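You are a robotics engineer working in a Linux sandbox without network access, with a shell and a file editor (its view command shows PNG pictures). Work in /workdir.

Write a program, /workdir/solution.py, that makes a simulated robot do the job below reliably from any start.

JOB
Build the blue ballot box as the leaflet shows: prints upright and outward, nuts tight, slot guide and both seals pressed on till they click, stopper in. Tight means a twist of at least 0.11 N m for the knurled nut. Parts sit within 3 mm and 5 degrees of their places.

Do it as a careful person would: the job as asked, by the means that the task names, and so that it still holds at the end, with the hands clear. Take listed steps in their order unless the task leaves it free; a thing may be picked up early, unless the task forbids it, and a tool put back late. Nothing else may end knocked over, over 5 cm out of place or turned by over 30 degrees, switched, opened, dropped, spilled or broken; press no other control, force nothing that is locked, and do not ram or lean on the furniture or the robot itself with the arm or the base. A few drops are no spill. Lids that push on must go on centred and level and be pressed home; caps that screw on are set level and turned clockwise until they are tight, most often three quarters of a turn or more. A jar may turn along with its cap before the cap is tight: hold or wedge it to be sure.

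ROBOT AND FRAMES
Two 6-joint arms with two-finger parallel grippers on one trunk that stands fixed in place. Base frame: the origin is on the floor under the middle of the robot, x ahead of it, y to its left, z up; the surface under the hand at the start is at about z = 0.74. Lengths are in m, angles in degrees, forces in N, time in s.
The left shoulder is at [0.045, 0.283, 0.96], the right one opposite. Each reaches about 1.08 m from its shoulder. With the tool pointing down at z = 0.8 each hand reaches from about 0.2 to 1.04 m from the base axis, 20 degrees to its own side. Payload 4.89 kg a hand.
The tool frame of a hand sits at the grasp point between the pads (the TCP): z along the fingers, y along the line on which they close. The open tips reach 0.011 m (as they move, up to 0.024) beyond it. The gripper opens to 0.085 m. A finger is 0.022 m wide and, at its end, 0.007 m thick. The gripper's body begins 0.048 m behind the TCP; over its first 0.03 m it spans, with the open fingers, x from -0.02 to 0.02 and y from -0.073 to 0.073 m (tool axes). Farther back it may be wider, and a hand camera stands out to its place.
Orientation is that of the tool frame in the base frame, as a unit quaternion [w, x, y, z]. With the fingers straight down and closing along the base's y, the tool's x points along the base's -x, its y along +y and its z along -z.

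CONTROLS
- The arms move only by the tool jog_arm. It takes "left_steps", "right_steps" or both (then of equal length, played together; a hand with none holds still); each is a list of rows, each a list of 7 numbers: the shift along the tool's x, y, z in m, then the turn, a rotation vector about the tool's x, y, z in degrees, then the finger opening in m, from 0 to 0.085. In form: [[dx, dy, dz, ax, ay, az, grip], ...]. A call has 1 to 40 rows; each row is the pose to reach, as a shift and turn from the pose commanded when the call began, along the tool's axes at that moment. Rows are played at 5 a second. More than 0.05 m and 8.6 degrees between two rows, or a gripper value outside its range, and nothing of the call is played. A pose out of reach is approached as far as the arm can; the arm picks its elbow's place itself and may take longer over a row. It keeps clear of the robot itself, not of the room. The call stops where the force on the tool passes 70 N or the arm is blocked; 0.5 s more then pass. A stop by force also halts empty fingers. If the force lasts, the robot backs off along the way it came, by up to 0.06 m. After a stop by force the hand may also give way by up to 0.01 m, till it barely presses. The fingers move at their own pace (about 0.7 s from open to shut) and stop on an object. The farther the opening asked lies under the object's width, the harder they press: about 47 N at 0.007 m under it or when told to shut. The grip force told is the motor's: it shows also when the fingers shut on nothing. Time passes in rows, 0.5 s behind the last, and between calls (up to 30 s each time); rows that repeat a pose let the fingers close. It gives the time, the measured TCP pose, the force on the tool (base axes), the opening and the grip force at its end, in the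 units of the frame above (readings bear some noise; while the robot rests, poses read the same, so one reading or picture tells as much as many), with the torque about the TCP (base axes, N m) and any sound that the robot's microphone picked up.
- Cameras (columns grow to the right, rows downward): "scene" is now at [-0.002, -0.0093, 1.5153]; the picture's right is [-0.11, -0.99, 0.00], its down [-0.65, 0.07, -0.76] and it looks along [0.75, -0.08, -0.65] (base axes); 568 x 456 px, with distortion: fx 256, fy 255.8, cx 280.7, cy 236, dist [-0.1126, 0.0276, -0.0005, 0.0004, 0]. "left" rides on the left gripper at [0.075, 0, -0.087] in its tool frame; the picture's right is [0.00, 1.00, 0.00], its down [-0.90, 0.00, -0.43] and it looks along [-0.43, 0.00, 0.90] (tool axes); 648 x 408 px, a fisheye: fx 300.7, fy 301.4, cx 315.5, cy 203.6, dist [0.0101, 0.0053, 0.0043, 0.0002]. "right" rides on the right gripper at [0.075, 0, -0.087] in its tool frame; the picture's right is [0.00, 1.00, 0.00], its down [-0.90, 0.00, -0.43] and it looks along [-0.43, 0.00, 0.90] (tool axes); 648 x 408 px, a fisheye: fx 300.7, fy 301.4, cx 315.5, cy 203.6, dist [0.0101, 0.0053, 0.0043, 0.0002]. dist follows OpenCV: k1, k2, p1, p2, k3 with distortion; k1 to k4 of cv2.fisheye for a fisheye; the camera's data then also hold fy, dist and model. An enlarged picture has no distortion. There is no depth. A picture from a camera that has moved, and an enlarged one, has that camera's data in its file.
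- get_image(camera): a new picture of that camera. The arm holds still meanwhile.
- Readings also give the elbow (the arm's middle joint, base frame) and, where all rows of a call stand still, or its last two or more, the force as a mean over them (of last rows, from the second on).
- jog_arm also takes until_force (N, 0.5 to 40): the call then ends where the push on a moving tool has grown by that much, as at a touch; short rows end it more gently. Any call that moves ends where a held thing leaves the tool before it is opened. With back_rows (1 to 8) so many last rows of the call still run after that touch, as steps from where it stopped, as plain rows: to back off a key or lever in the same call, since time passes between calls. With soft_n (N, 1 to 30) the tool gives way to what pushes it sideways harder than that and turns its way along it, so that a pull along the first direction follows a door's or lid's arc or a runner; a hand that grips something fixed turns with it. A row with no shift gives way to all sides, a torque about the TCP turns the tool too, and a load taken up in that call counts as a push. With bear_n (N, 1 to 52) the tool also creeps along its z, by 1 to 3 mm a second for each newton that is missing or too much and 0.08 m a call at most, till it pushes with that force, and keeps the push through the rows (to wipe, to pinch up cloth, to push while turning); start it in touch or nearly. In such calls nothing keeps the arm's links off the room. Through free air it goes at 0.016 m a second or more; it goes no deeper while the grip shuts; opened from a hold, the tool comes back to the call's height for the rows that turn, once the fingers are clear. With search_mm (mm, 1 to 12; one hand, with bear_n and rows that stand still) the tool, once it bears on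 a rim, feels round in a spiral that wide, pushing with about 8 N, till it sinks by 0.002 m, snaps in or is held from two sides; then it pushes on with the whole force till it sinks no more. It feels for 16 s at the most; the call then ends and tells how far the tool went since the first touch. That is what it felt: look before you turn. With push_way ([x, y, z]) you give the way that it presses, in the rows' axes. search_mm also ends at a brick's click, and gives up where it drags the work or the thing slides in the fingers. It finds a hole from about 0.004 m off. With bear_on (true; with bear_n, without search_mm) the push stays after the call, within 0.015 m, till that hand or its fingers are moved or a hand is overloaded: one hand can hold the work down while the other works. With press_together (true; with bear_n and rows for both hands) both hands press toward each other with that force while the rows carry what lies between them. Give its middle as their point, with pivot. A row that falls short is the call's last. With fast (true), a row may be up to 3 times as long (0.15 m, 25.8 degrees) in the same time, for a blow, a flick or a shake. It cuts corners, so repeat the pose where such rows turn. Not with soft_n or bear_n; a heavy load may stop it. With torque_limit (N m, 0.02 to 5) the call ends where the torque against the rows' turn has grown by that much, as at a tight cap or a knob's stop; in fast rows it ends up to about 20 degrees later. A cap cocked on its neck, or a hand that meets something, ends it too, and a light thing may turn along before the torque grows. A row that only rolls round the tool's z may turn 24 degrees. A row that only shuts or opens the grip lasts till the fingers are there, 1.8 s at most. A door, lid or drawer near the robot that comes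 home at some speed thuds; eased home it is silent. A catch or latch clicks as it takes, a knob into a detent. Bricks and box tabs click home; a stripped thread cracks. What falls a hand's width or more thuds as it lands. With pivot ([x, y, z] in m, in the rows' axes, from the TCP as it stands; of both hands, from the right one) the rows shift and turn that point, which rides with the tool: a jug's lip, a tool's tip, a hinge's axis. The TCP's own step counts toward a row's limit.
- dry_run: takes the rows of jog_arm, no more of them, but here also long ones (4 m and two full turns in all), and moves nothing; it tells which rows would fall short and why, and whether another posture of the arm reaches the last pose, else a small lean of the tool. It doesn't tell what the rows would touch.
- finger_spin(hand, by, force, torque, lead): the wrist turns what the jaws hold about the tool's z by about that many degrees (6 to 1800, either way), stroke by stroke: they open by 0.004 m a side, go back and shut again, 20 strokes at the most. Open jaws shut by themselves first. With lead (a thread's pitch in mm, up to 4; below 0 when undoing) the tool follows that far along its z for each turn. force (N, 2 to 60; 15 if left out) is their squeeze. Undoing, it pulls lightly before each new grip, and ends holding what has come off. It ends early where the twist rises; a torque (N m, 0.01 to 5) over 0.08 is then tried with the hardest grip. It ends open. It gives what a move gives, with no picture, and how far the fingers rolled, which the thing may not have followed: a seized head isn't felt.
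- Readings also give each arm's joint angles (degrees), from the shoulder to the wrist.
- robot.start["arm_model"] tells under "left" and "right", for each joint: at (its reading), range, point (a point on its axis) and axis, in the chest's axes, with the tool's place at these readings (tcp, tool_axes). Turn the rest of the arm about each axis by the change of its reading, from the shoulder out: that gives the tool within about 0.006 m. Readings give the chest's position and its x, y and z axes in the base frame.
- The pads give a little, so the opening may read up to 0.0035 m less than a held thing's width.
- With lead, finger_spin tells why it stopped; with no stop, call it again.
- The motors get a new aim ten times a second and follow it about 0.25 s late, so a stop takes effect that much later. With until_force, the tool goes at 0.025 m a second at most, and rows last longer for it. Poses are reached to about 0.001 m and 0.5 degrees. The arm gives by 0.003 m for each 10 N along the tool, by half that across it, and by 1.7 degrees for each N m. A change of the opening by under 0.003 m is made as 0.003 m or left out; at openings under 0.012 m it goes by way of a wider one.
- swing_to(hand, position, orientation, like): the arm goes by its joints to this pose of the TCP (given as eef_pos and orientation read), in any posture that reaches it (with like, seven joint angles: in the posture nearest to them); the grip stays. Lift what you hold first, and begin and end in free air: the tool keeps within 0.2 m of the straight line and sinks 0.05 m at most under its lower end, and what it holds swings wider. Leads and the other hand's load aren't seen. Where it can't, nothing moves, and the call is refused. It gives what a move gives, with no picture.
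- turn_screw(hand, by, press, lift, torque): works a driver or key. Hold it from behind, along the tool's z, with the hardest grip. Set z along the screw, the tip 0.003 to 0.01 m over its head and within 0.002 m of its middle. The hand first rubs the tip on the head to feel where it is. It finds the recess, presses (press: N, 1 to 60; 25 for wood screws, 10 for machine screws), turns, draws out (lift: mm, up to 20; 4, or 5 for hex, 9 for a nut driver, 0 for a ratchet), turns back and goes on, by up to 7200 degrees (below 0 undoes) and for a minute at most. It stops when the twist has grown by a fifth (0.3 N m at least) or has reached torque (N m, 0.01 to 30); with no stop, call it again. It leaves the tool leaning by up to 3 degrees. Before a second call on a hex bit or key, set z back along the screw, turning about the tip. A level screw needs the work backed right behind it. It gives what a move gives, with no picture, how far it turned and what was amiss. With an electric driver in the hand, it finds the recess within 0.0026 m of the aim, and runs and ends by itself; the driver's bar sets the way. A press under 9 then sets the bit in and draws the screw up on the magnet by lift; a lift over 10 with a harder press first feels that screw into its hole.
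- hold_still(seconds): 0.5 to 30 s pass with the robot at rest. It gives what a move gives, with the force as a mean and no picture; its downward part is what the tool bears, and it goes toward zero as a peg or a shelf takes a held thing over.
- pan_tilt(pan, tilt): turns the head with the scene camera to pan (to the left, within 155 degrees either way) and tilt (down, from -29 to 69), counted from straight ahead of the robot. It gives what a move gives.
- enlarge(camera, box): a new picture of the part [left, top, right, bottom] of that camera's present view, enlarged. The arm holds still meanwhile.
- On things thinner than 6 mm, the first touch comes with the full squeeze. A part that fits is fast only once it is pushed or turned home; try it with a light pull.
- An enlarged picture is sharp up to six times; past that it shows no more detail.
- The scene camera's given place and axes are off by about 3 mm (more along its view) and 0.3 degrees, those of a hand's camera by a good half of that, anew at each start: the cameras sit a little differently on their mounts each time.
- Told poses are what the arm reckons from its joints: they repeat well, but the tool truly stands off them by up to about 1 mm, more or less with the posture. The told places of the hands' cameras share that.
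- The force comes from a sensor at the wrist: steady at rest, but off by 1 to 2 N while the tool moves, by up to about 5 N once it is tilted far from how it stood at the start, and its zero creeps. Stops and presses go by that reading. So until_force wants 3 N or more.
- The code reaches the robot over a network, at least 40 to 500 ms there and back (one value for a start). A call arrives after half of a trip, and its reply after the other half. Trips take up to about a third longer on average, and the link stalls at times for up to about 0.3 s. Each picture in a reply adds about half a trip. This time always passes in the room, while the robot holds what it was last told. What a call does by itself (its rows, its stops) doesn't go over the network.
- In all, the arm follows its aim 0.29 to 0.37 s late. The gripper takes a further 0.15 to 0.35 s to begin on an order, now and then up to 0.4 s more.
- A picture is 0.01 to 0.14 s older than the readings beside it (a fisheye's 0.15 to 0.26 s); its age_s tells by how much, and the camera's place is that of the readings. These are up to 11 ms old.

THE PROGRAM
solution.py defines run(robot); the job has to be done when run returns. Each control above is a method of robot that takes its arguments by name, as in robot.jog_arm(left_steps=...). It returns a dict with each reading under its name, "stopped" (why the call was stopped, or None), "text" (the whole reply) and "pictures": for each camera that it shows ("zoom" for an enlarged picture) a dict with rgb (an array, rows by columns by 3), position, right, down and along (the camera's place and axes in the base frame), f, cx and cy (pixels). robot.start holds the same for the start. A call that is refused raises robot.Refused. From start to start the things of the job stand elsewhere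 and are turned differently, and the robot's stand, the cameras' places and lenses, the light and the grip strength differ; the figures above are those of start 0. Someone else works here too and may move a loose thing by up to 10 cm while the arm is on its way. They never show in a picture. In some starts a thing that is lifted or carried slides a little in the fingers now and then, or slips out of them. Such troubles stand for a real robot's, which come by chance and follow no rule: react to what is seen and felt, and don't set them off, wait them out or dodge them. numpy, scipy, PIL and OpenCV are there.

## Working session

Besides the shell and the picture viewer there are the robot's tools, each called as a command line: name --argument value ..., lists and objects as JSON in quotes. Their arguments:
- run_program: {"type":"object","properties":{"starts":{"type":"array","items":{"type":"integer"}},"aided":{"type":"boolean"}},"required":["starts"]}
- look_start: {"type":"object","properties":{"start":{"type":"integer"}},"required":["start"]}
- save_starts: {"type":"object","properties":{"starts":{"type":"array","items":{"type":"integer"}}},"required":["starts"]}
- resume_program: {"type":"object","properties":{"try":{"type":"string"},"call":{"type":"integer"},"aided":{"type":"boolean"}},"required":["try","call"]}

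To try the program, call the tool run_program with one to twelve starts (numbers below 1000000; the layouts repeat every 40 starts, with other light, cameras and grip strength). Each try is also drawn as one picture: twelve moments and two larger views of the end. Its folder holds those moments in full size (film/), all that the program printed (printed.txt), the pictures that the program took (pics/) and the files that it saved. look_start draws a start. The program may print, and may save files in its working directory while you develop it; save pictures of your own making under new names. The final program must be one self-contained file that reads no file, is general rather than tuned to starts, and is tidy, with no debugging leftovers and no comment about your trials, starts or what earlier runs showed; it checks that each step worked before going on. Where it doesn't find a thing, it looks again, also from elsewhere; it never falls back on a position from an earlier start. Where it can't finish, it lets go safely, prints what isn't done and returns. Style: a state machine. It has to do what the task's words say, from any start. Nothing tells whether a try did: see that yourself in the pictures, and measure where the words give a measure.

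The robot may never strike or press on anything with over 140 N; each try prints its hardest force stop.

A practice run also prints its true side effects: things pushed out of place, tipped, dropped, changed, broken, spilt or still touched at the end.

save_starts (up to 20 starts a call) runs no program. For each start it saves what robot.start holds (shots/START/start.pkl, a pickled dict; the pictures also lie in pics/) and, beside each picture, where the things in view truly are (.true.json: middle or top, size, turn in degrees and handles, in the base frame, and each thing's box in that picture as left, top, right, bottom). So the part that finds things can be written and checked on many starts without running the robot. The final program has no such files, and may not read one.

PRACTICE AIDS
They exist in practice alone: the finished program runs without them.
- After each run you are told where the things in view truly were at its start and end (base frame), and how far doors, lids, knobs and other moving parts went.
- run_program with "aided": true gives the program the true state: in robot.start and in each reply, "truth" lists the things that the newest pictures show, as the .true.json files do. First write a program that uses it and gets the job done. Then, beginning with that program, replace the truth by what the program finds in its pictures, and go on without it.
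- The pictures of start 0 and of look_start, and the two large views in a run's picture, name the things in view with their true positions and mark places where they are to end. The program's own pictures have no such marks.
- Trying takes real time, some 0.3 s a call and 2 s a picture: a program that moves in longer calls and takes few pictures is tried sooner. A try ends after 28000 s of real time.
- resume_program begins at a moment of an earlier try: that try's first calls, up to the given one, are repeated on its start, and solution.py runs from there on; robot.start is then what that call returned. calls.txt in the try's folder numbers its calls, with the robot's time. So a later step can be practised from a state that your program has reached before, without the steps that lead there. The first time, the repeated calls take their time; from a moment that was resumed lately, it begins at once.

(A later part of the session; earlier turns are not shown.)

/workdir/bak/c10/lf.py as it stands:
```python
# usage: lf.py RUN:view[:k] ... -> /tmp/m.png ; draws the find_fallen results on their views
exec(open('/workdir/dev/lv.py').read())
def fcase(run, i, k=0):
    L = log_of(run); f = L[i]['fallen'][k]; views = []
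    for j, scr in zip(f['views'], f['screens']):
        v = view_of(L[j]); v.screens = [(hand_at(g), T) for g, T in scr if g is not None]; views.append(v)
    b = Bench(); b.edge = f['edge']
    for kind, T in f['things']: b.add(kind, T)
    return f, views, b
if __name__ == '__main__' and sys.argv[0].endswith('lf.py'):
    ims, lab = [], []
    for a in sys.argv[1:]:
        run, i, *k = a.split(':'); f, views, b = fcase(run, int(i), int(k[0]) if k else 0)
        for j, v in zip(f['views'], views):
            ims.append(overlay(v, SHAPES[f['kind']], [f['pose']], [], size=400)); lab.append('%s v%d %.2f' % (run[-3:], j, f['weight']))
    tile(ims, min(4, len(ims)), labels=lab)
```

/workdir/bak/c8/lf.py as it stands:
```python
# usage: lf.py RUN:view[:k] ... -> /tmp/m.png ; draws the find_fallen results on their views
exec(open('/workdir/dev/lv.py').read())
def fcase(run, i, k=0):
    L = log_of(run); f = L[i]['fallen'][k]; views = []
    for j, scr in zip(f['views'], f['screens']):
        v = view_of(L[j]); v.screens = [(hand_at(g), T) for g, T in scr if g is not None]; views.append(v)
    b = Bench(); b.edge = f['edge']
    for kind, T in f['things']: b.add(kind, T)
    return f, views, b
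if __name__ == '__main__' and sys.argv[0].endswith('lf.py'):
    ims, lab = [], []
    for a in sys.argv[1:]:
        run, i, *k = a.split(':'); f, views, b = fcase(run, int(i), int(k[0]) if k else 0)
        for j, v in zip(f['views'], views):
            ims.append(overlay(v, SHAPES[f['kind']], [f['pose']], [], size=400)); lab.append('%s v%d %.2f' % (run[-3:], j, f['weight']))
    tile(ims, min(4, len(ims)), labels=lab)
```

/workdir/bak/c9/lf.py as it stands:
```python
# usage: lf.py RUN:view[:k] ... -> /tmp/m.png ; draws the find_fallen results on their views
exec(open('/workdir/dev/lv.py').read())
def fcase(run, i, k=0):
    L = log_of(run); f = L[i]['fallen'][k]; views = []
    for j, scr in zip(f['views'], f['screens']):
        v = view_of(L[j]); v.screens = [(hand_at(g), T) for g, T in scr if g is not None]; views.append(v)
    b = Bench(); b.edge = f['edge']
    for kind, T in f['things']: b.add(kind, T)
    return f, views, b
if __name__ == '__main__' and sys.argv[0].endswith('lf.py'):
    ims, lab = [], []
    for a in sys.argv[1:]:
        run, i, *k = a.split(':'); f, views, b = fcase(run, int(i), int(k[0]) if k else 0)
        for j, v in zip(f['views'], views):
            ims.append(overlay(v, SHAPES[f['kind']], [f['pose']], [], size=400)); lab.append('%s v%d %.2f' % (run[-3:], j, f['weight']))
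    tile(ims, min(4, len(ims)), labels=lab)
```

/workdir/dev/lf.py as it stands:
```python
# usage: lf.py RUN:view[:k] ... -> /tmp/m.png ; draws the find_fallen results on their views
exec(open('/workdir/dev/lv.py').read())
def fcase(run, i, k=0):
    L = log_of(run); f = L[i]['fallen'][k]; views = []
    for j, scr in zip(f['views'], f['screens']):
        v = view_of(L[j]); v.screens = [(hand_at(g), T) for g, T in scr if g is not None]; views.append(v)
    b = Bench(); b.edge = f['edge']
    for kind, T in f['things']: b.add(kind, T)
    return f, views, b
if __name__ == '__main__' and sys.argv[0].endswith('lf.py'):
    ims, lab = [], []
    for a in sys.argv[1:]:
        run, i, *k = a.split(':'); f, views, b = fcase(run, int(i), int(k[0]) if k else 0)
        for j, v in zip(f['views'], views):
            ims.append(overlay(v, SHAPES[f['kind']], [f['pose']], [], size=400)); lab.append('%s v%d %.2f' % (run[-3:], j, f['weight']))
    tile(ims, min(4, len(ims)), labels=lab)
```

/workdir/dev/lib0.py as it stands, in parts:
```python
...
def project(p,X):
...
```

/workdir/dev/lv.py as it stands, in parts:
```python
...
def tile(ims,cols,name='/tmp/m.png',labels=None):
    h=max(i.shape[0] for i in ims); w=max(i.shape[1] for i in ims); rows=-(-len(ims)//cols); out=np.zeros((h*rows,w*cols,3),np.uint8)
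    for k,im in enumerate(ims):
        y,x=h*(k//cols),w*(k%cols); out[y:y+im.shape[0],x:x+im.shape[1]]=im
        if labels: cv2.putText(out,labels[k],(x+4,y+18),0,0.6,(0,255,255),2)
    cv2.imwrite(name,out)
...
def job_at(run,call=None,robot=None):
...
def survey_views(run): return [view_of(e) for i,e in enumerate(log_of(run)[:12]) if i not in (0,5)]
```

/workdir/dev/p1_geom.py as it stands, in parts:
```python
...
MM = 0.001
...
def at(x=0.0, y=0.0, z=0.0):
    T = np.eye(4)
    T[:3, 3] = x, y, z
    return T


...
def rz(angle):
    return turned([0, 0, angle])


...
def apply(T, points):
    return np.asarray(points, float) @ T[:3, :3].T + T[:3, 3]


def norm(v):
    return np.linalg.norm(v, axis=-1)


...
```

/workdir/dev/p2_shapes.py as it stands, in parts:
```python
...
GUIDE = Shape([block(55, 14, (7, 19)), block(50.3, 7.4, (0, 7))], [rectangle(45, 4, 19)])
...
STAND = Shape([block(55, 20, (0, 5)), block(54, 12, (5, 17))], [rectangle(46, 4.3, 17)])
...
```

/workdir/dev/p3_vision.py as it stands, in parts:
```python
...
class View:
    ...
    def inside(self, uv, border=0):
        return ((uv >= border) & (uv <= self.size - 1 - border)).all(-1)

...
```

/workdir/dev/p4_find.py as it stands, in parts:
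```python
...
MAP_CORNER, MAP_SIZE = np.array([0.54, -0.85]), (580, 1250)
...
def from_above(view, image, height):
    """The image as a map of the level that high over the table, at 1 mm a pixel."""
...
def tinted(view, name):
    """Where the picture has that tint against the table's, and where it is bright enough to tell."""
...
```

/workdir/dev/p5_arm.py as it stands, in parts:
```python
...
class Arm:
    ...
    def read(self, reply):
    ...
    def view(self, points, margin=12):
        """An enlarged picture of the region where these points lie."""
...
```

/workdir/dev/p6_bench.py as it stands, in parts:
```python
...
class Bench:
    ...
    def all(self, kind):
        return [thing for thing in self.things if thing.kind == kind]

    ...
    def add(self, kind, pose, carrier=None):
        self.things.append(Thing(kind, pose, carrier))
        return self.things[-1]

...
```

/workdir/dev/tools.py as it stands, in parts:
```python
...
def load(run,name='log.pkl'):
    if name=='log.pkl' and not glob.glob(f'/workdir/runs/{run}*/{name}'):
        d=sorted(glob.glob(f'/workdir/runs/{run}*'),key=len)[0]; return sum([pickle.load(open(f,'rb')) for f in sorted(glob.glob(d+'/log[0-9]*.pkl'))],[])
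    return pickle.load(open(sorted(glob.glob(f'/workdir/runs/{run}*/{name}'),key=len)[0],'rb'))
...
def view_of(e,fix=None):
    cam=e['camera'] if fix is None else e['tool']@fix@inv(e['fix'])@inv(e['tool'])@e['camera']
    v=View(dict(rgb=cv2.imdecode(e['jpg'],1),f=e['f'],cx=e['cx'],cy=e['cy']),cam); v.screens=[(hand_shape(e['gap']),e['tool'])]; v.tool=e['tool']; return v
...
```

```bash
cd /workdir && cat dev/lv.py; cat dev/sub.py; cat dev/tr.sh; dev/tr.sh 040_start3022 300 700 | grep -v "   see" | head -80
```

```text
exec(open('/workdir/dev/layouts.py').read())
import functools
@functools.lru_cache(8)
def log_of(run): return load(run)
def case(run,i,k=0):
    e=log_of(run)[i]; f=e['fits'][k]; v=view_of(e); v.camera=f['camera']
    shape=Shape([Solid(p,s) for p,s in zip(f['solids'],f.get('sharp',[True]*99))],f['lines']); screens=[(SHAPES[n],T) for n,T in f['screens']]
    return v,shape,f,screens
def overlay(v,shape,poses,screens,gain=1.4,size=None,crop=False):
    im=np.clip(v.rgb[...,::-1]*gain,0,255).astype(np.uint8); uvs=[]
    for T,col in zip(poses,[(0,255,0),(0,0,255),(255,255,0)]):
        if T is None: continue
        uv=v.project(apply(T,outline(v,shape,T,screens,6)[0])); uvs.append(uv)
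        for u,w in uv: cv2.circle(im,(int(u*16),int(w*16)),16,col,-1,cv2.LINE_AA,4)
    if crop:
        a=np.vstack(uvs); o=np.maximum(a.min(0)-25,0).astype(int); h=(a.max(0)+25).astype(int); im=im[o[1]:h[1],o[0]:h[0]]
    if size: s=size/max(im.shape[:2]); im=cv2.resize(im,None,fx=s,fy=s,interpolation=cv2.INTER_AREA if s<1 else cv2.INTER_CUBIC)
    return im
def tile(ims,cols,name='/tmp/m.png',labels=None):
    h=max(i.shape[0] for i in ims); w=max(i.shape[1] for i in ims); rows=-(-len(ims)//cols); out=np.zeros((h*rows,w*cols,3),np.uint8)
    for k,im in enumerate(ims):
        y,x=h*(k//cols),w*(k%cols); out[y:y+im.shape[0],x:x+im.shape[1]]=im
        if labels: cv2.putText(out,labels[k],(x+4,y+18),0,0.6,(0,255,255),2)
    cv2.imwrite(name,out)
def diff(A, B): return '%s %s' % (np.round((A - B)[:3, 3] * 1000, 1), np.round(rotvec_of(A @ inv(B)), 1))
if __name__=='__main__' and len(sys.argv)>1 and sys.argv[0].endswith('lv.py'):
    ims=[];lab=[]
    for a in sys.argv[1:]:
        run,i,*k=a.split(':'); e=log_of(run)[int(i)]
        if not e['fits'] or k==['r']: im=np.clip(view_of(e).rgb[...,::-1]*1.4,0,255).astype(np.uint8); ims.append(cv2.resize(im,(600,600*im.shape[0]//im.shape[1])))
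        else:
            v,shape,f,scr=case(run,int(i),int(k[0]) if k else 0); ims.append(overlay(v,shape,[f['seen'],f['prior']],scr,size=600))
        lab.append(a[-12:])
    tile(ims,min(3,len(ims)),labels=lab)
import zlib
def job_at(run,call=None,robot=None):
    C=load(run,'cp.pkl'); n=max(k for k in C if call is None or k<=call); S=pickle.loads(zlib.decompress(C[n]))
    class R:
        start=start_of(int(run.split('start')[1])); Refused=ValueError
    job=Job(robot or R); b=job.bench; b.__dict__.update(S['bench'],things=[]); th=lambda i: None if i is None else b.things[i]
    for d in S['things']: t=b.add(d['kind'],d['pose']); t.__dict__.update(d,shape=t.shape)
    for t in b.things: t.carrier,t.haunts=th(t.carrier),[(p,th(c)) for p,c in t.haunts]
    for a,d in zip((job.builder.right,job.builder.left),S['arms']): a.__dict__.update(d,robot=robot,load=th(d['load']))
    for s,d in zip(job.seats,S['seats']): s.__dict__.update(done=d['done'],part=th(d['part']))
    job.state=State[S['state']]; return job
def survey_views(run): return [view_of(e) for i,e in enumerate(log_of(run)[:12]) if i not in (0,5)]
def sub(f,a,b,n=1):
    f='/workdir/dev/'+f; s=open(f).read(); assert s.count(a)>=1,(f,a); assert n==0 or s.count(a)==1,('many',f,a); open(f,'w').write(s.replace(a,b))

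def between(f,a,b,new):
    p='/workdir/dev/'+f; s=open(p).read(); i=s.index(a); j=s.index(b,i) if b else len(s); open(p,'w').write(s[:i]+new+s[j:])
#!/bin/sh
# usage: tr.sh run_start from to [keep settle]
awk -v a=${2:-0} -v b=${3:-99999} '{ if ($1+0==$1 && $1!="") n=$1; if (n>=a && n<=b) print }' /workdir/runs/$1*/trace.txt | sed -e 's/stopped in row \([0-9]*\) ([a-z]* hand): the force on the tool changed.*as far[a-z ]*/touch row \1 /' -e 's/  */ /g' -e 's/\[ /[/g' | grep -v "${4:-settle}" | cut -c1-190
 300 760.3 find_again nut
 300 760.3 hunt nut [0.6905 -0.2623]
 302 792.7 see v1 nut [0.72, 0.7] [1. -1.8 0. ] [0. 0. 0.]
 302 792.7 see v1 nut [0.65, 0.65] [-0.3 -0.6 -0. ] [0. 0. -0.]
 302 792.7 see v1 seal [0.95] [0.4 -0.3 -0. ] [0. -0. 0.]
 302 792.7 see v1 guide [0.45, 0.99] [6. -1.7 -0.1] [0. -0. -6.7]
 302 792.7 fallen nut ['v1'] hints 1 0.28 0.7743 -0.2697 0.7545 yaw 171.57 lean 74.20 cpu 19.5
 302 792.7 inspect nut 0.7743 -0.2697 0.7545 yaw 171.57 lean 74.20
 309 826.0 fallen nut ['v2', 'v3', 'v4'] hints 1 0.65 0.7645 -0.2670 0.7483 yaw 172.17 lean 90.05 cpu 6.8
 309 826.0 inspect -> 0.7645 -0.2670 0.7483 yaw 172.17 lean 90.05
 309 826.0 hunt -> 0.7645 -0.2670 0.7483 yaw 172.17 lean 90.05
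 309 826.0 == NUTS wall 1051 cpu 83
 309 826.0 put_aside nut 0.7645 -0.2670 0.7483 yaw 172.17 lean 90.05
 309 826.0 slide base [0. 8. 0.] [0. 0. 0.]
 309 826.0 stand_by right base at 0.7680 -0.1032 0.7400 yaw 82.84 lean 0.00 tilt 40 spare 14
 312 851.1 see v5 base [0.71, 0.73] [-1.2 -0.5 -0. ] [0. 0. 0.6]
 314 858.6 pinch -> gap 0.0221
 318 863.8 see v6 base [0.76, 0.67] [-0.5 -0.5 0.1] [-0. 0. 0.2]
 318 863.8 slide -> [-1.8 -5.4 0. ] [0. 0. -0.3]
 318 863.8 inspect nut 0.7645 -0.2670 0.7483 yaw 172.17 lean 90.05
 324 877.9 fallen nut ['v7', 'v8', 'v9'] hints 1 0.55 0.7644 -0.2670 0.7485 yaw 171.58 lean 90.32 cpu 6.8
 324 877.9 inspect -> 0.7644 -0.2670 0.7485 yaw 171.58 lean 90.32
 324 877.9 put_aside nut 0.7644 -0.2670 0.7485 yaw 171.58 lean 90.32
 324 877.9 slide base [0. 8. 0.] [0. 0. 0.]
 324 877.9 stand_by right base at 0.7663 -0.1006 0.7400 yaw 82.53 lean 0.00 tilt 40 spare 14
 327 903.7 see v10 base [0.86] [0.5 0.1 0.2] [0. 0. 0.1]
 329 910.4 pinch -> gap 0.0221
 333 915.6 see v11 base [0.78, 0.76] [-0.9 -0.7 0.1] [-0. 0. 0.4]
 333 915.6 slide -> [-1.3 -6.6 0. ] [0. 0. -0.2]
 333 915.6 inspect nut 0.7644 -0.2670 0.7485 yaw 171.58 lean 90.32
 339 929.7 fallen nut ['v12', 'v13', 'v14'] hints 1 0.55 0.7645 -0.2670 0.7481 yaw 171.50 lean 90.41 cpu 7.0
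 339 929.7 inspect -> 0.7645 -0.2670 0.7481 yaw 171.50 lean 90.41
 339 929.7 put_aside nut 0.7645 -0.2670 0.7481 yaw 171.50 lean 90.41
 339 929.7 TROUBLE no hand can get at the nut | put_aside < fetch < fit < fit_next < step
 339 929.7 == RECOVER wall 1204 cpu 141
 341 953.0 find_again nut
 341 953.0 hunt nut [0.7645 -0.267 ]
 343 955.2 see v15 nut [0.55, 0.66] [-1.1 1. -0. ] [-0. 0. 0.]
 343 955.2 see v15 nut [0.51, 0.51] [0.3 -0.2 -0. ] [0. 0. -0.]
 343 955.2 see v15 seal [] [-0. 0. -0.] [0. -0. 0.]
 343 955.2 see v15 guide [] [0.1 -0. -0.1] [0. -0. -0.]
 343 955.2 fallen nut ['v15'] hints 1 0.26 0.7605 -0.2663 0.7543 yaw 175.25 lean 98.51 cpu 26.7
 343 955.2 inspect nut 0.7605 -0.2663 0.7543 yaw 175.25 lean 98.51
 350 995.2 fallen nut ['v16', 'v17', 'v18'] hints 2 0.30 0.7644 -0.2671 0.7483 yaw -92.74 lean 90.00 cpu 8.2
 350 995.2 inspect -> 0.7644 -0.2671 0.7483 yaw -92.74 lean 90.00
 350 995.2 hunt -> 0.7644 -0.2671 0.7483 yaw -92.74 lean 90.00
 350 995.2 == NUTS wall 1278 cpu 178
 350 995.2 put_aside nut 0.7644 -0.2671 0.7483 yaw -92.74 lean 90.00
 350 995.2 TROUBLE no hand can get at the nut | put_aside < fetch < fit < fit_next < step
 350 995.2 == RECOVER wall 1292 cpu 191
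 352 1020.0 find_again nut
 352 1020.0 hunt nut [0.7644 -0.2671]
 354 1052.3 see v20 nut [0.7, 0.68] [-0.3 0.1 -0. ] [-0. 0. -0.]
 354 1052.3 see v20 nut [0.53, 0.53] [-0.3 0.2 -0. ] [0. 0. -0.]
 354 1052.3 see v20 seal [] [-0.2 0.1 -0. ] [0. 0. 0.]
 354 1052.3 see v20 guide [] [-0.2 0.2 -0.2] [0. -0. 0.]
 354 1052.3 fallen nut ['v20'] hints 1 0.21 0.7601 -0.2668 0.7569 yaw -171.84 lean 94.91 cpu 27.3
 354 1052.3 inspect nut 0.7601 -0.2668 0.7569 yaw -171.84 lean 94.91
 361 1093.4 fallen nut ['v21', 'v22', 'v23'] hints 2 0.36 0.7642 -0.2668 0.7479 yaw -116.05 lean 90.70 cpu 8.0
 361 1093.4 inspect -> 0.7642 -0.2668 0.7479 yaw -116.05 lean 90.70
 361 1093.4 hunt -> 0.7642 -0.2668 0.7479 yaw -116.05 lean 90.70
 361 1093.4 == NUTS wall 1447 cpu 287
 361 1093.4 put_aside nut 0.7642 -0.2668 0.7479 yaw -116.05 lean 90.70
 361 1093.4 TROUBLE no hand can get at the nut | put_aside < fetch < fit < fit_next < step
 361 1093.4 == RECOVER wall 1461 cpu 300
 361 1093.4 find_again nut
 361 1093.4 hunt nut [0.7642 -0.2668]
 363 1117.7 see v24 nut [0.75, 0.75] [0.5 -0.1 -0. ] [0. 0. -0.]
 363 1117.7 see v24 nut [0.6, 0.6] [0.2 -0.6 -0. ] [0. 0. -0.]
 363 1117.7 see v24 seal [] [0.2 -0.3 -0. ] [0. 0. 0.]
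 363 1117.7 see v24 guide [] [0.4 -0.4 -0.1] [0. -0. 0.]
 363 1117.7 fallen nut ['v24'] hints 1 0.21 0.7768 -0.2704 0.7506 yaw 176.17 lean 75.31 cpu 27.3
 363 1117.7 inspect nut 0.7768 -0.2704 0.7506 yaw 176.17 lean 75.31
 369 1156.4 fallen nut ['v25', 'v26', 'v27'] hints 2 0.48 0.7642 -0.2670 0.7485 yaw -109.65 lean 90.48 cpu 8.4
 369 1156.4 inspect -> 0.7642 -0.2670 0.7485 yaw -109.65 lean 90.48
 369 1156.4 hunt -> 0.7642 -0.2670 0.7485 yaw -109.65 lean 90.48
 369 1156.4 == NUTS wall 1537 cpu 338
 369 1156.4 put_aside nut 0.7642 -0.2670 0.7485 yaw -109.65 lean 90.48
 369 1156.4 TROUBLE no hand can get at the nut | put_aside < fetch < fit < fit_next < step
 369 1156.4 == RECOVER wall 1554 cpu 352
```

```bash
cd /workdir && grep -H "survey -> edge" runs/02[5-9]_*/trace.txt runs/03*_*/trace.txt | grep -v "missing \[\]" | sed 's/trace.txt://' | head -40; grep -H "survey -> edge" runs/02[5-9]_*/trace.txt runs/03*_*/trace.txt | wc -l; sed -n 95,221p dev/p1_geom.py
```

```text
runs/025_start13/  24   33.3   survey -> edge 0.640 missing ['stopper']
runs/025_start14/  38   95.7   survey -> edge 0.591 missing ['nut']
runs/025_start14/  40   98.3   survey -> edge 0.591 missing ['nut']
runs/025_start14/  62  134.4   survey -> edge 0.591 missing ['nut']
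runs/025_start14/  84  174.5   survey -> edge 0.591 missing ['nut']
runs/032_start1015/  24   35.0   survey -> edge 0.591 missing ['guide']
runs/032_start1017/  24   31.4   survey -> edge 0.591 missing ['nut']
runs/036_start3013/  25   33.9   survey -> edge 0.641 missing ['stopper']
runs/036_start3015/  24   35.6   survey -> edge 0.591 missing ['guide']
80


def levelled(T, z):
    """The pose set upright at that height."""
    return at(*T[:2, 3], z) @ rz(yaw_of(T))


def angle_between(A, B):
    return norm(rotvec_of(inv(A) @ B))


def apart(A, B):
    return norm(A[:3, 3] - B[:3, 3])


def wrap(angle, period=360.0):
    return (angle + period / 2) % period - period / 2


DOWN = ry(180)


def pointing(yaw, tilt=0.0):
    """A tool that points down, then swung by tilt away from its camera's side."""
    return rz(yaw) @ ry(-tilt) @ DOWN


# ---------------------------------------------------------------- solids

class Solid:
    """A convex body: its faces hide things, and its edges, if sharp, can be measured in pictures."""

    def __init__(self, points, sharp=True):
        self.points, self.sharp = np.asarray(points, float), sharp
        hull = ConvexHull(self.points)
        normals = hull.equations[:, :3]
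        edges = [(*np.delete(hull.simplices[i], k), i, j)
                 for i, near in enumerate(hull.neighbors) for k, j in enumerate(near)
                 if j > i and normals[i] @ normals[j] < 1 - 1e-7]
        a, b, i, j = np.array(edges).T
        self.a, self.b, self.n1, self.n2 = self.points[a], self.points[b], normals[i], normals[j]
        self.planes = np.unique(np.round(hull.equations, 7), axis=0)
        self.low, self.high = self.points.min(0), self.points.max(0)

    def edges(self, eye):
        """The ends of the outline's edges and the sharp creases seen from eye."""
        f1 = ((eye - self.a) * self.n1).sum(1) > 0
        f2 = ((eye - self.a) * self.n2).sum(1) > 0
        seen = (f1 != f2) | (f1 & f2 & ((self.n1 * self.n2).sum(1) < 0.8))
        return self.a[seen], self.b[seen]

    def hides(self, points, eye, grow):
        """Which sight lines from points to eye pass through the body grown by that much."""
        start = points @ self.planes[:, :3].T + self.planes[:, 3] - grow
        end = self.planes[:, :3] @ eye + self.planes[:, 3] - grow
        rise = end - start
        cross = -start / np.where(np.abs(rise) < 1e-12, 1e-12, rise)
        enter = np.where(rise < 0, cross, 0).max(1).clip(0)
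        leave = np.where(rise >= 0, cross, 1).min(1).clip(None, 1)
        return enter < leave


def block(x, y, z, sharp=True):
    """A box from ranges in mm; a single number means plus and minus that."""
    spans = [s if isinstance(s, tuple) else (-s, s) for s in (x, y, z)]
    return Solid(np.array(list(itertools.product(*spans))) * MM, sharp)


def circle(radius, z, x=0.0, y=0.0, sides=32):
    a = np.linspace(0, 2 * np.pi, sides + 1)
    return np.stack([x + radius * np.cos(a), y + radius * np.sin(a), np.full_like(a, z)], 1) * MM


def lathe(profile, x=0.0, y=0.0, sides=32):
    """A round body from (radius, height) pairs in mm."""
    return Solid(np.vstack([circle(r, z, x, y, sides)[1:] for r, z in profile]))


def rectangle(x, y, z):
    (x0, x1), (y0, y1) = [s if isinstance(s, tuple) else (-s, s) for s in (x, y)]
    return np.array([[x0, y0, z], [x1, y0, z], [x1, y1, z], [x0, y1, z], [x0, y0, z]]) * MM


class Shape:
    """A part's model: solids, and further lines that show on it, such as the rims of holes."""

    def __init__(self, solids, lines=(), bulk=None):
        self.solids, self.lines = list(solids), list(lines)
        self.points = np.vstack([s.points for s in self.solids] + self.lines)
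        self.low, self.high = self.points.min(0), self.points.max(0)
        self.middle = (self.low + self.high) / 2
        self.corners = np.array(list(itertools.product(*zip(self.low, self.high))))
        bulk = bulk or self.solids
        self.middles = np.array([(s.low + s.high) / 2 for s in bulk])
        self.halves = np.array([(s.high - s.low) / 2 for s in bulk])

    def moved(self, T):
        return Shape([Solid(apply(T, s.points), s.sharp) for s in self.solids], [apply(T, line) for line in self.lines])

    def boxes(self, pose):
        """Its bulk as rows of middle, half sizes and axes."""
        axes = np.tile(pose[:3, :3].T.ravel(), (len(self.middles), 1))
        return np.hstack([apply(pose, self.middles), self.halves, axes])


def extents(boxes):
    """How far boxes reach from their middles along the base frame's axes."""
    return np.abs(boxes[:, 6:].reshape(-1, 3, 3) * boxes[:, 3:6, None]).sum(1)


def clearance(first, second):
    """The gap between two sets of boxes, capped at 5 cm; negative where they overlap."""
    if not len(first) or not len(second):
        return 0.05
    spread = np.abs(first[:, None, :3] - second[None, :, :3]) - extents(first)[:, None] - extents(second)[None]
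    i, j = np.nonzero(spread.max(2) < 0.05)
    if not len(i):
        return 0.05
    a, b = first[i], second[j]
    A, B = a[:, 6:].reshape(-1, 3, 3), b[:, 6:].reshape(-1, 3, 3)
    crosses = np.cross(A[:, :, None], B[:, None]).reshape(-1, 9, 3)
    crosses = np.where(norm(crosses)[..., None] > 1e-3, unit(crosses), A[:, :1])
    axes = np.concatenate([A, B, crosses], 1)
    gaps = (np.abs(axes @ (b[:, :3] - a[:, :3])[..., None])
            - np.abs(axes @ A.transpose(0, 2, 1)) @ a[:, 3:6, None]
            - np.abs(axes @ B.transpose(0, 2, 1)) @ b[:, 3:6, None])
    return float(min(0.05, gaps.max(1).min()))
```

```bash
cd /workdir && export OMP_NUM_THREADS=1 && cat > /tmp/g1.py <<'E'
import sys; sys.argv=['x']; exec(open('/workdir/dev/lf.py').read())
ims=[];lab=[]
for run in ('036_start3015','032_start1015'):
    views=survey_views(run)
    votes = sum(from_above(view, np.dstack(tinted(view, "yellow")), 16*MM) for view in views)
    mask = cv2.morphologyEx(np.uint8(votes[..., 0] > 0.4 * votes[..., 1] + 0.05), cv2.MORPH_OPEN, np.ones((3, 3)))
    for contour in cv2.findContours(mask, cv2.RETR_EXTERNAL, cv2.CHAIN_APPROX_SIMPLE)[0]:
        middle, size, angle = cv2.minAreaRect(contour)
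        if max(size)>20: print(run, MAP_CORNER+np.multiply(middle,MM), np.round(size), round(angle))
    tot=sum(from_above(v,v.rgb,16*MM) for v in views)/ (sum(from_above(v,np.ones_like(v.rgb),16*MM) for v in views)+1e-3)
    im=np.clip(tot[...,::-1]*1.4,0,255).astype(np.uint8); im2=im.copy(); im2[mask>0]=(255,0,255)
    ims+= [im[100:800],im2[100:800]]; lab+=[run,'']
tile(ims,4,labels=lab)
E
python3 /tmp/g1.py; grep -h "hunt ->" runs/036_start3015*/trace.txt runs/032_start1015*/trace.txt
```

```text
036_start3015 [ 0.7016 -0.3587] [85. 33.] 21
 466 1277.5   hunt -> 0.6905 -0.3633 0.7406 yaw 19.60 lean 0.16
 219  579.7   hunt -> 0.8816 -0.2803 0.7425 yaw -1.62 lean 90.19
 252  719.2   hunt -> 0.9088 -0.3640 0.7426 yaw -91.73 lean 90.31
 267  814.3   hunt -> 0.9082 -0.3639 0.7419 yaw -91.79 lean 89.64
 284  944.4   hunt -> 0.9647 -0.3655 0.7403 yaw -91.76 lean 88.66
 319 1109.7   hunt -> 0.9065 -0.4096 0.7446 yaw 88.31 lean 90.03
 350 1264.1   hunt -> 0.6260 -0.3440 0.7381 yaw 88.52 lean 87.61Traceback (most recent call last):
  File "/tmp/g1.py", line 6, in <module>
    mask = cv2.morphologyEx(np.uint8(votes[..., 0] > 0.4 * votes[..., 1] + 0.05), cv2.MORPH_OPEN, np.ones((3, 3)))
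                                     ~~~~~^^^^^^^^
TypeError: 'int' object is not subscriptable
```

View /tmp/m.png

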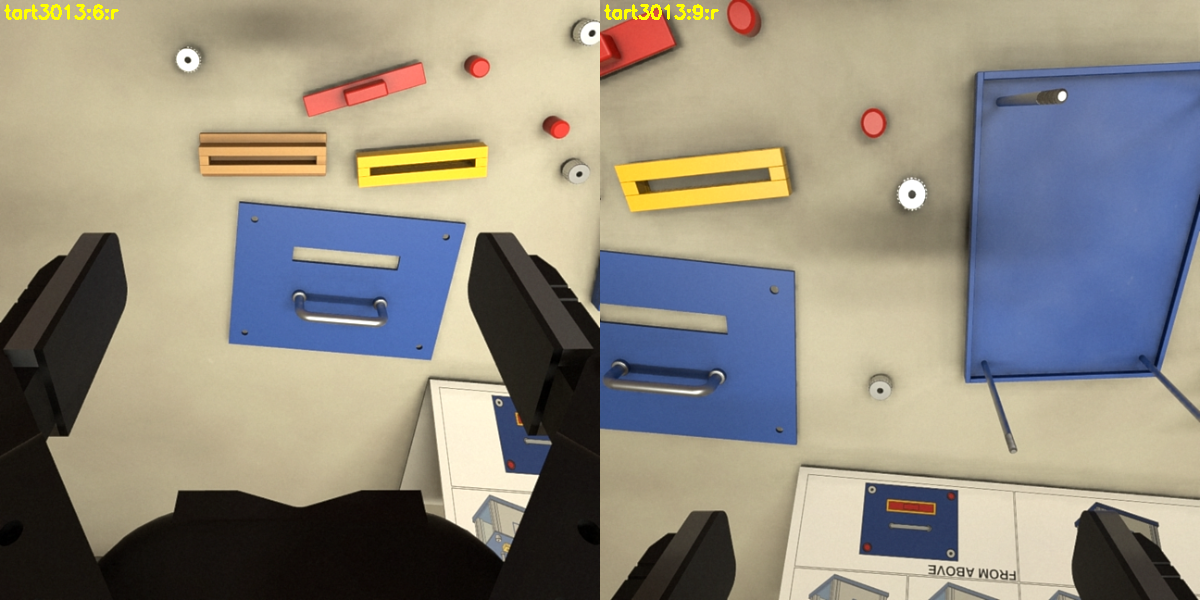

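```bash
cd /workdir && export OMP_NUM_THREADS=1 && sed -i "s/('036_start3015','032_start1015')/('036_start3015',)/" /tmp/g1.py && cat >> /tmp/g1.py <<'E'
P=at(0.6905,-0.3633,0.7406)@rz(19.6)
ims=[cv2.resize(i[280:500,50:270],(400,400)) for i in ims]; lab=['map','mask']
for k,v in enumerate(views):
    uv=v.project(apply(P,GUIDE.corners))
    if v.inside(uv).all():
        c=uv.mean(0).astype(int); im=np.clip(v.rgb[...,::-1],0,255).astype(np.uint8).copy(); m=tinted(v,'yellow')[0]
        im2=im.copy(); im2[m]=(255,0,255)
        for i in (im,im2): ims.append(cv2.resize(i[max(0,c[1]-110):c[1]+110,max(0,c[0]-110):c[0]+110],(400,400))); lab.append(str(k))
tile(ims,4,labels=lab)
E
python3 /tmp/g1.py
```

```text
036_start3015 [ 0.7016 -0.3587] [85. 33.] 21
```

View /tmp/m.png

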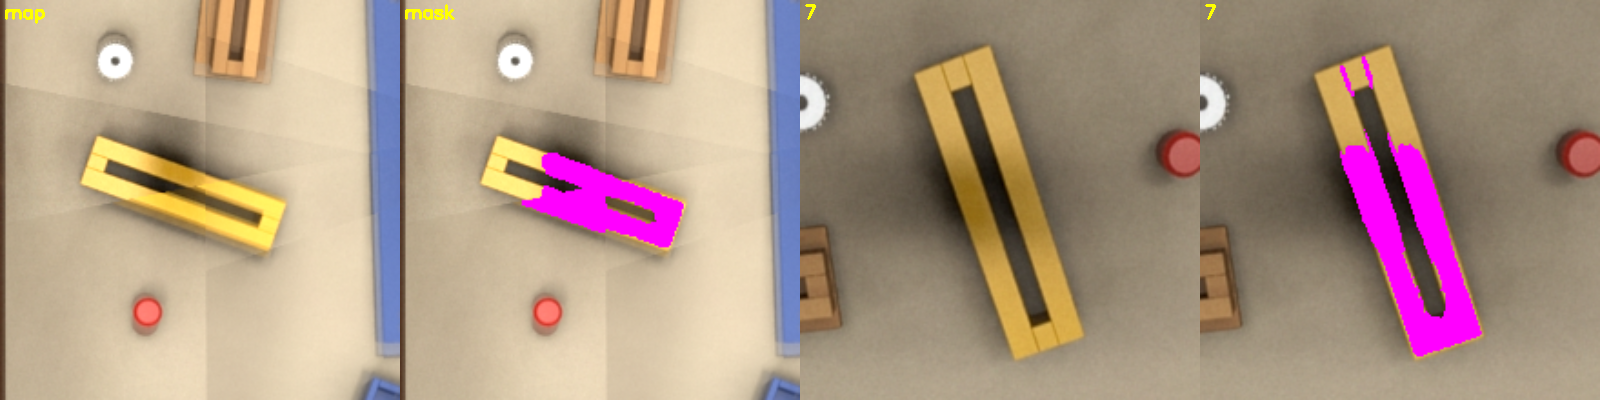

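```bash
cd /workdir && export OMP_NUM_THREADS=1 && cat > /tmp/g2.py <<'E'
import sys; sys.argv=['x']; exec(open('/workdir/dev/lf.py').read())
import glob,os
def ratios_of(view):
    logs = np.log(view.smooth + 2)
    ratios, light = logs[..., ::2] - logs[..., 1:2], view.smooth.max(2)
    plain = (norm(ratios - [0.11, -0.18]) < 0.15) & (light > 60)
    return ratios-np.median(ratios[plain], 0)
for d in sorted(glob.glob('runs/03[456]_*')):
    run=os.path.basename(d)
    if not glob.glob(d+'/log00.pkl'): continue
    L=pickle.load(open(d+'/log00.pkl','rb')); views=[view_of(e) for i,e in enumerate(L[:12]) if i not in (0,5)]
    C=load(run,'cp.pkl'); b=job_at(run,sorted(C)[1]).bench
    if run=='036_start3015': b.add('guide',at(0.6905,-0.3633,0.7406)@rz(19.6))
    out=run
    for kind,pts in (('guide',[(x,y,19) for x in range(-50,51,5) for y in (-10,10)]),('stand',[(x,y,STAND.high[2]/MM) for x in range(-45,46,5) for y in (-8,8)])):
        for t in b.all(kind):
            R=[]
            for v in views:
                p=apply(t.pose,np.array(pts)*MM); uv=v.project(p); ok=v.inside(uv,3)
                if ok.any():
                    r=ratios_of(v)[tuple(np.int32(uv[ok])[:,::-1].T)]; l=v.smooth.max(2)[tuple(np.int32(uv[ok])[:,::-1].T)]
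                    R.append(r[l>70])
            R=np.vstack(R); out+=' | %s r %s b %s'%(kind,np.round(np.percentile(R[:,0],(3,50,97)),2),np.round(np.percentile(R[:,1],(3,50,97)),2))
    print(out,flush=True)
E
python3 /tmp/g2.py
```

```text
034_start2018 | guide r [0.14 0.16 0.19] b [-1.01 -0.78 -0.5 ] | stand r [0.17 0.19 0.21] b [-0.3  -0.26 -0.22]
034_start2027 | guide r [0.12 0.14 0.18] b [-1.02 -0.65 -0.45] | stand r [0.17 0.19 0.21] b [-0.3  -0.26 -0.22]
034_start2028 | guide r [0.12 0.14 0.17] b [-1.27 -0.8  -0.45] | stand r [0.18 0.2  0.22] b [-0.32 -0.27 -0.23]
034_start2029 | guide r [0.14 0.16 0.18] b [-0.99 -0.76 -0.51] | stand r [0.17 0.19 0.22] b [-0.31 -0.26 -0.22]
034_start2030 | guide r [0.14 0.17 0.19] b [-1.45 -1.17 -0.55] | stand r [0.56 0.91 1.14] b [-0.33 -0.05  0.1 ]
034_start2031 | guide r [0.13 0.15 0.17] b [-1.18 -0.72 -0.48] | stand r [0.17 0.2  0.21] b [-0.3  -0.26 -0.22]
034_start2032 | guide r [0.14 0.16 0.18] b [-1.09 -0.81 -0.5 ] | stand r [0.18 0.19 0.22] b [-0.31 -0.26 -0.23]
034_start2033 | guide r [0.14 0.15 0.17] b [-1.17 -0.61 -0.51] | stand r [0.17 0.19 0.22] b [-0.31 -0.27 -0.23]
034_start2034 | guide r [0.14 0.16 0.2 ] b [-1.06 -0.78 -0.63] | stand r [0.18 0.2  0.21] b [-0.31 -0.25 -0.23]
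034_start2035 | guide r [0.13 0.15 0.22] b [-1.23 -0.82 -0.51] | stand r [0.17 0.19 0.22] b [-0.31 -0.26 -0.22]
034_start2037 | guide r [0.16 0.17 0.23] b [-1.66 -0.86 -0.75] | stand r [0.35 0.78 1.1 ] b [-0.26 -0.05  0.11]
034_start2038 | guide r [0.14 0.16 0.17] b [-1.14 -0.82 -0.52] | stand r [0.17 0.2  0.22] b [-0.31 -0.26 -0.23]
035_start3000 | guide r [0.12 0.16 0.22] b [-1.4  -0.97 -0.46] | stand r [0.17 0.19 0.21] b [-0.3  -0.26 -0.23]
035_start3001 | guide r [0.15 0.17 0.18] b [-1.22 -0.92 -0.55] | stand r [0.17 0.19 0.23] b [-0.31 -0.27 -0.23]
035_start3002 | guide r [0.15 0.17 0.19] b [-1.48 -1.11 -0.73] | stand r [0.18 0.2  0.22] b [-0.31 -0.27 -0.24]
035_start3003 | guide r [0.13 0.16 0.19] b [-1.18 -0.81 -0.45] | stand r [0.17 0.18 0.21] b [-0.3  -0.26 -0.22]
035_start3004 | guide r [0.14 0.17 0.21] b [-1.28 -0.87 -0.53] | stand r [0.17 0.2  0.22] b [-0.3  -0.27 -0.22]
035_start3005 | guide r [0.14 0.16 0.18] b [-1.24 -0.8  -0.47] | stand r [0.17 0.19 0.22] b [-0.31 -0.26 -0.23]
035_start3006 | guide r [0.15 0.16 0.18] b [-1.04 -0.69 -0.51] | stand r [0.17 0.19 0.22] b [-0.29 -0.26 -0.22]
035_start3007 | guide r [0.14 0.16 0.19] b [-1.15 -0.85 -0.62] | stand r [0.34 0.71 1.06] b [-0.26  0.01  0.08]
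035_start3008 | guide r [0.14 0.16 0.19] b [-1.14 -0.69 -0.53] | stand r [0.17 0.19 0.22] b [-0.31 -0.27 -0.22]
035_start3009 | guide r [0.13 0.15 0.2 ] b [-1.14 -0.71 -0.47] | stand r [0.17 0.19 0.22] b [-0.3  -0.26 -0.23]
035_start3010 | guide r [0.14 0.15 0.17] b [-0.98 -0.6  -0.51] | stand r [0.17 0.19 0.22] b [-0.31 -0.26 -0.23]
035_start3011 | guide r [0.13 0.15 0.17] b [-1.18 -0.82 -0.5 ] | stand r [0.18 0.19 0.21] b [-0.32 -0.26 -0.23]
036_start3012 | guide r [0.13 0.15 0.19] b [-1.22 -0.72 -0.49] | stand r [0.17 0.19 0.21] b [-0.32 -0.26 -0.23]
036_start3013 | guide r [0.13 0.17 0.19] b [-1.23 -0.96 -0.49] | stand r [0.17 0.19 0.22] b [-0.29 -0.26 -0.22]
036_start3014 | guide r [0.13 0.15 0.19] b [-1.29 -0.77 -0.46] | stand r [0.16 0.19 0.22] b [-0.31 -0.27 -0.22]
036_start3015 | guide r [0.12 0.15 0.21] b [-1.26 -0.64 -0.45] | stand r [0.17 0.19 0.23] b [-0.3  -0.26 -0.21]
036_start3016 | guide r [0.15 0.16 0.22] b [-1.12 -0.89 -0.64] | stand r [0.17 0.19 0.21] b [-0.3  -0.25 -0.22]
036_start3017 | guide r [0.13 0.16 0.18] b [-1.23 -0.71 -0.46] | stand r [0.43 0.68 1.1 ] b [-0.22 -0.06  0.09]
036_start3019 | guide r [0.14 0.17 0.23] b [-1.41 -0.89 -0.51] | stand r [0.17 0.19 0.22] b [-0.3  -0.27 -0.23]
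036_start3020 | guide r [0.14 0.16 0.21] b [-1.07 -0.73 -0.54] | stand r [0.17 0.19 0.22] b [-0.3  -0.27 -0.23]
036_start3021 | guide r [0.17 0.18 0.2 ] b [-1.61 -1.46 -0.97] | stand r [0.17 0.19 0.23] b [-0.31 -0.28 -0.23]
036_start3022 | guide r [0.06 0.13 0.17] b [-1.28 -0.89 -0.45] | stand r [0.16 0.19 0.21] b [-0.3  -0.27 -0.22]
036_start3036 | guide r [0.13 0.15 0.17] b [-1.22 -0.69 -0.47] | stand r [0.17 0.19 0.21] b [-0.31 -0.26 -0.22]
036_start3039 | guide r [0.14 0.16 0.22] b [-1.25 -0.8  -0.57] | stand r [0.16 0.19 0.22] b [-0.3  -0.27 -0.22]
```

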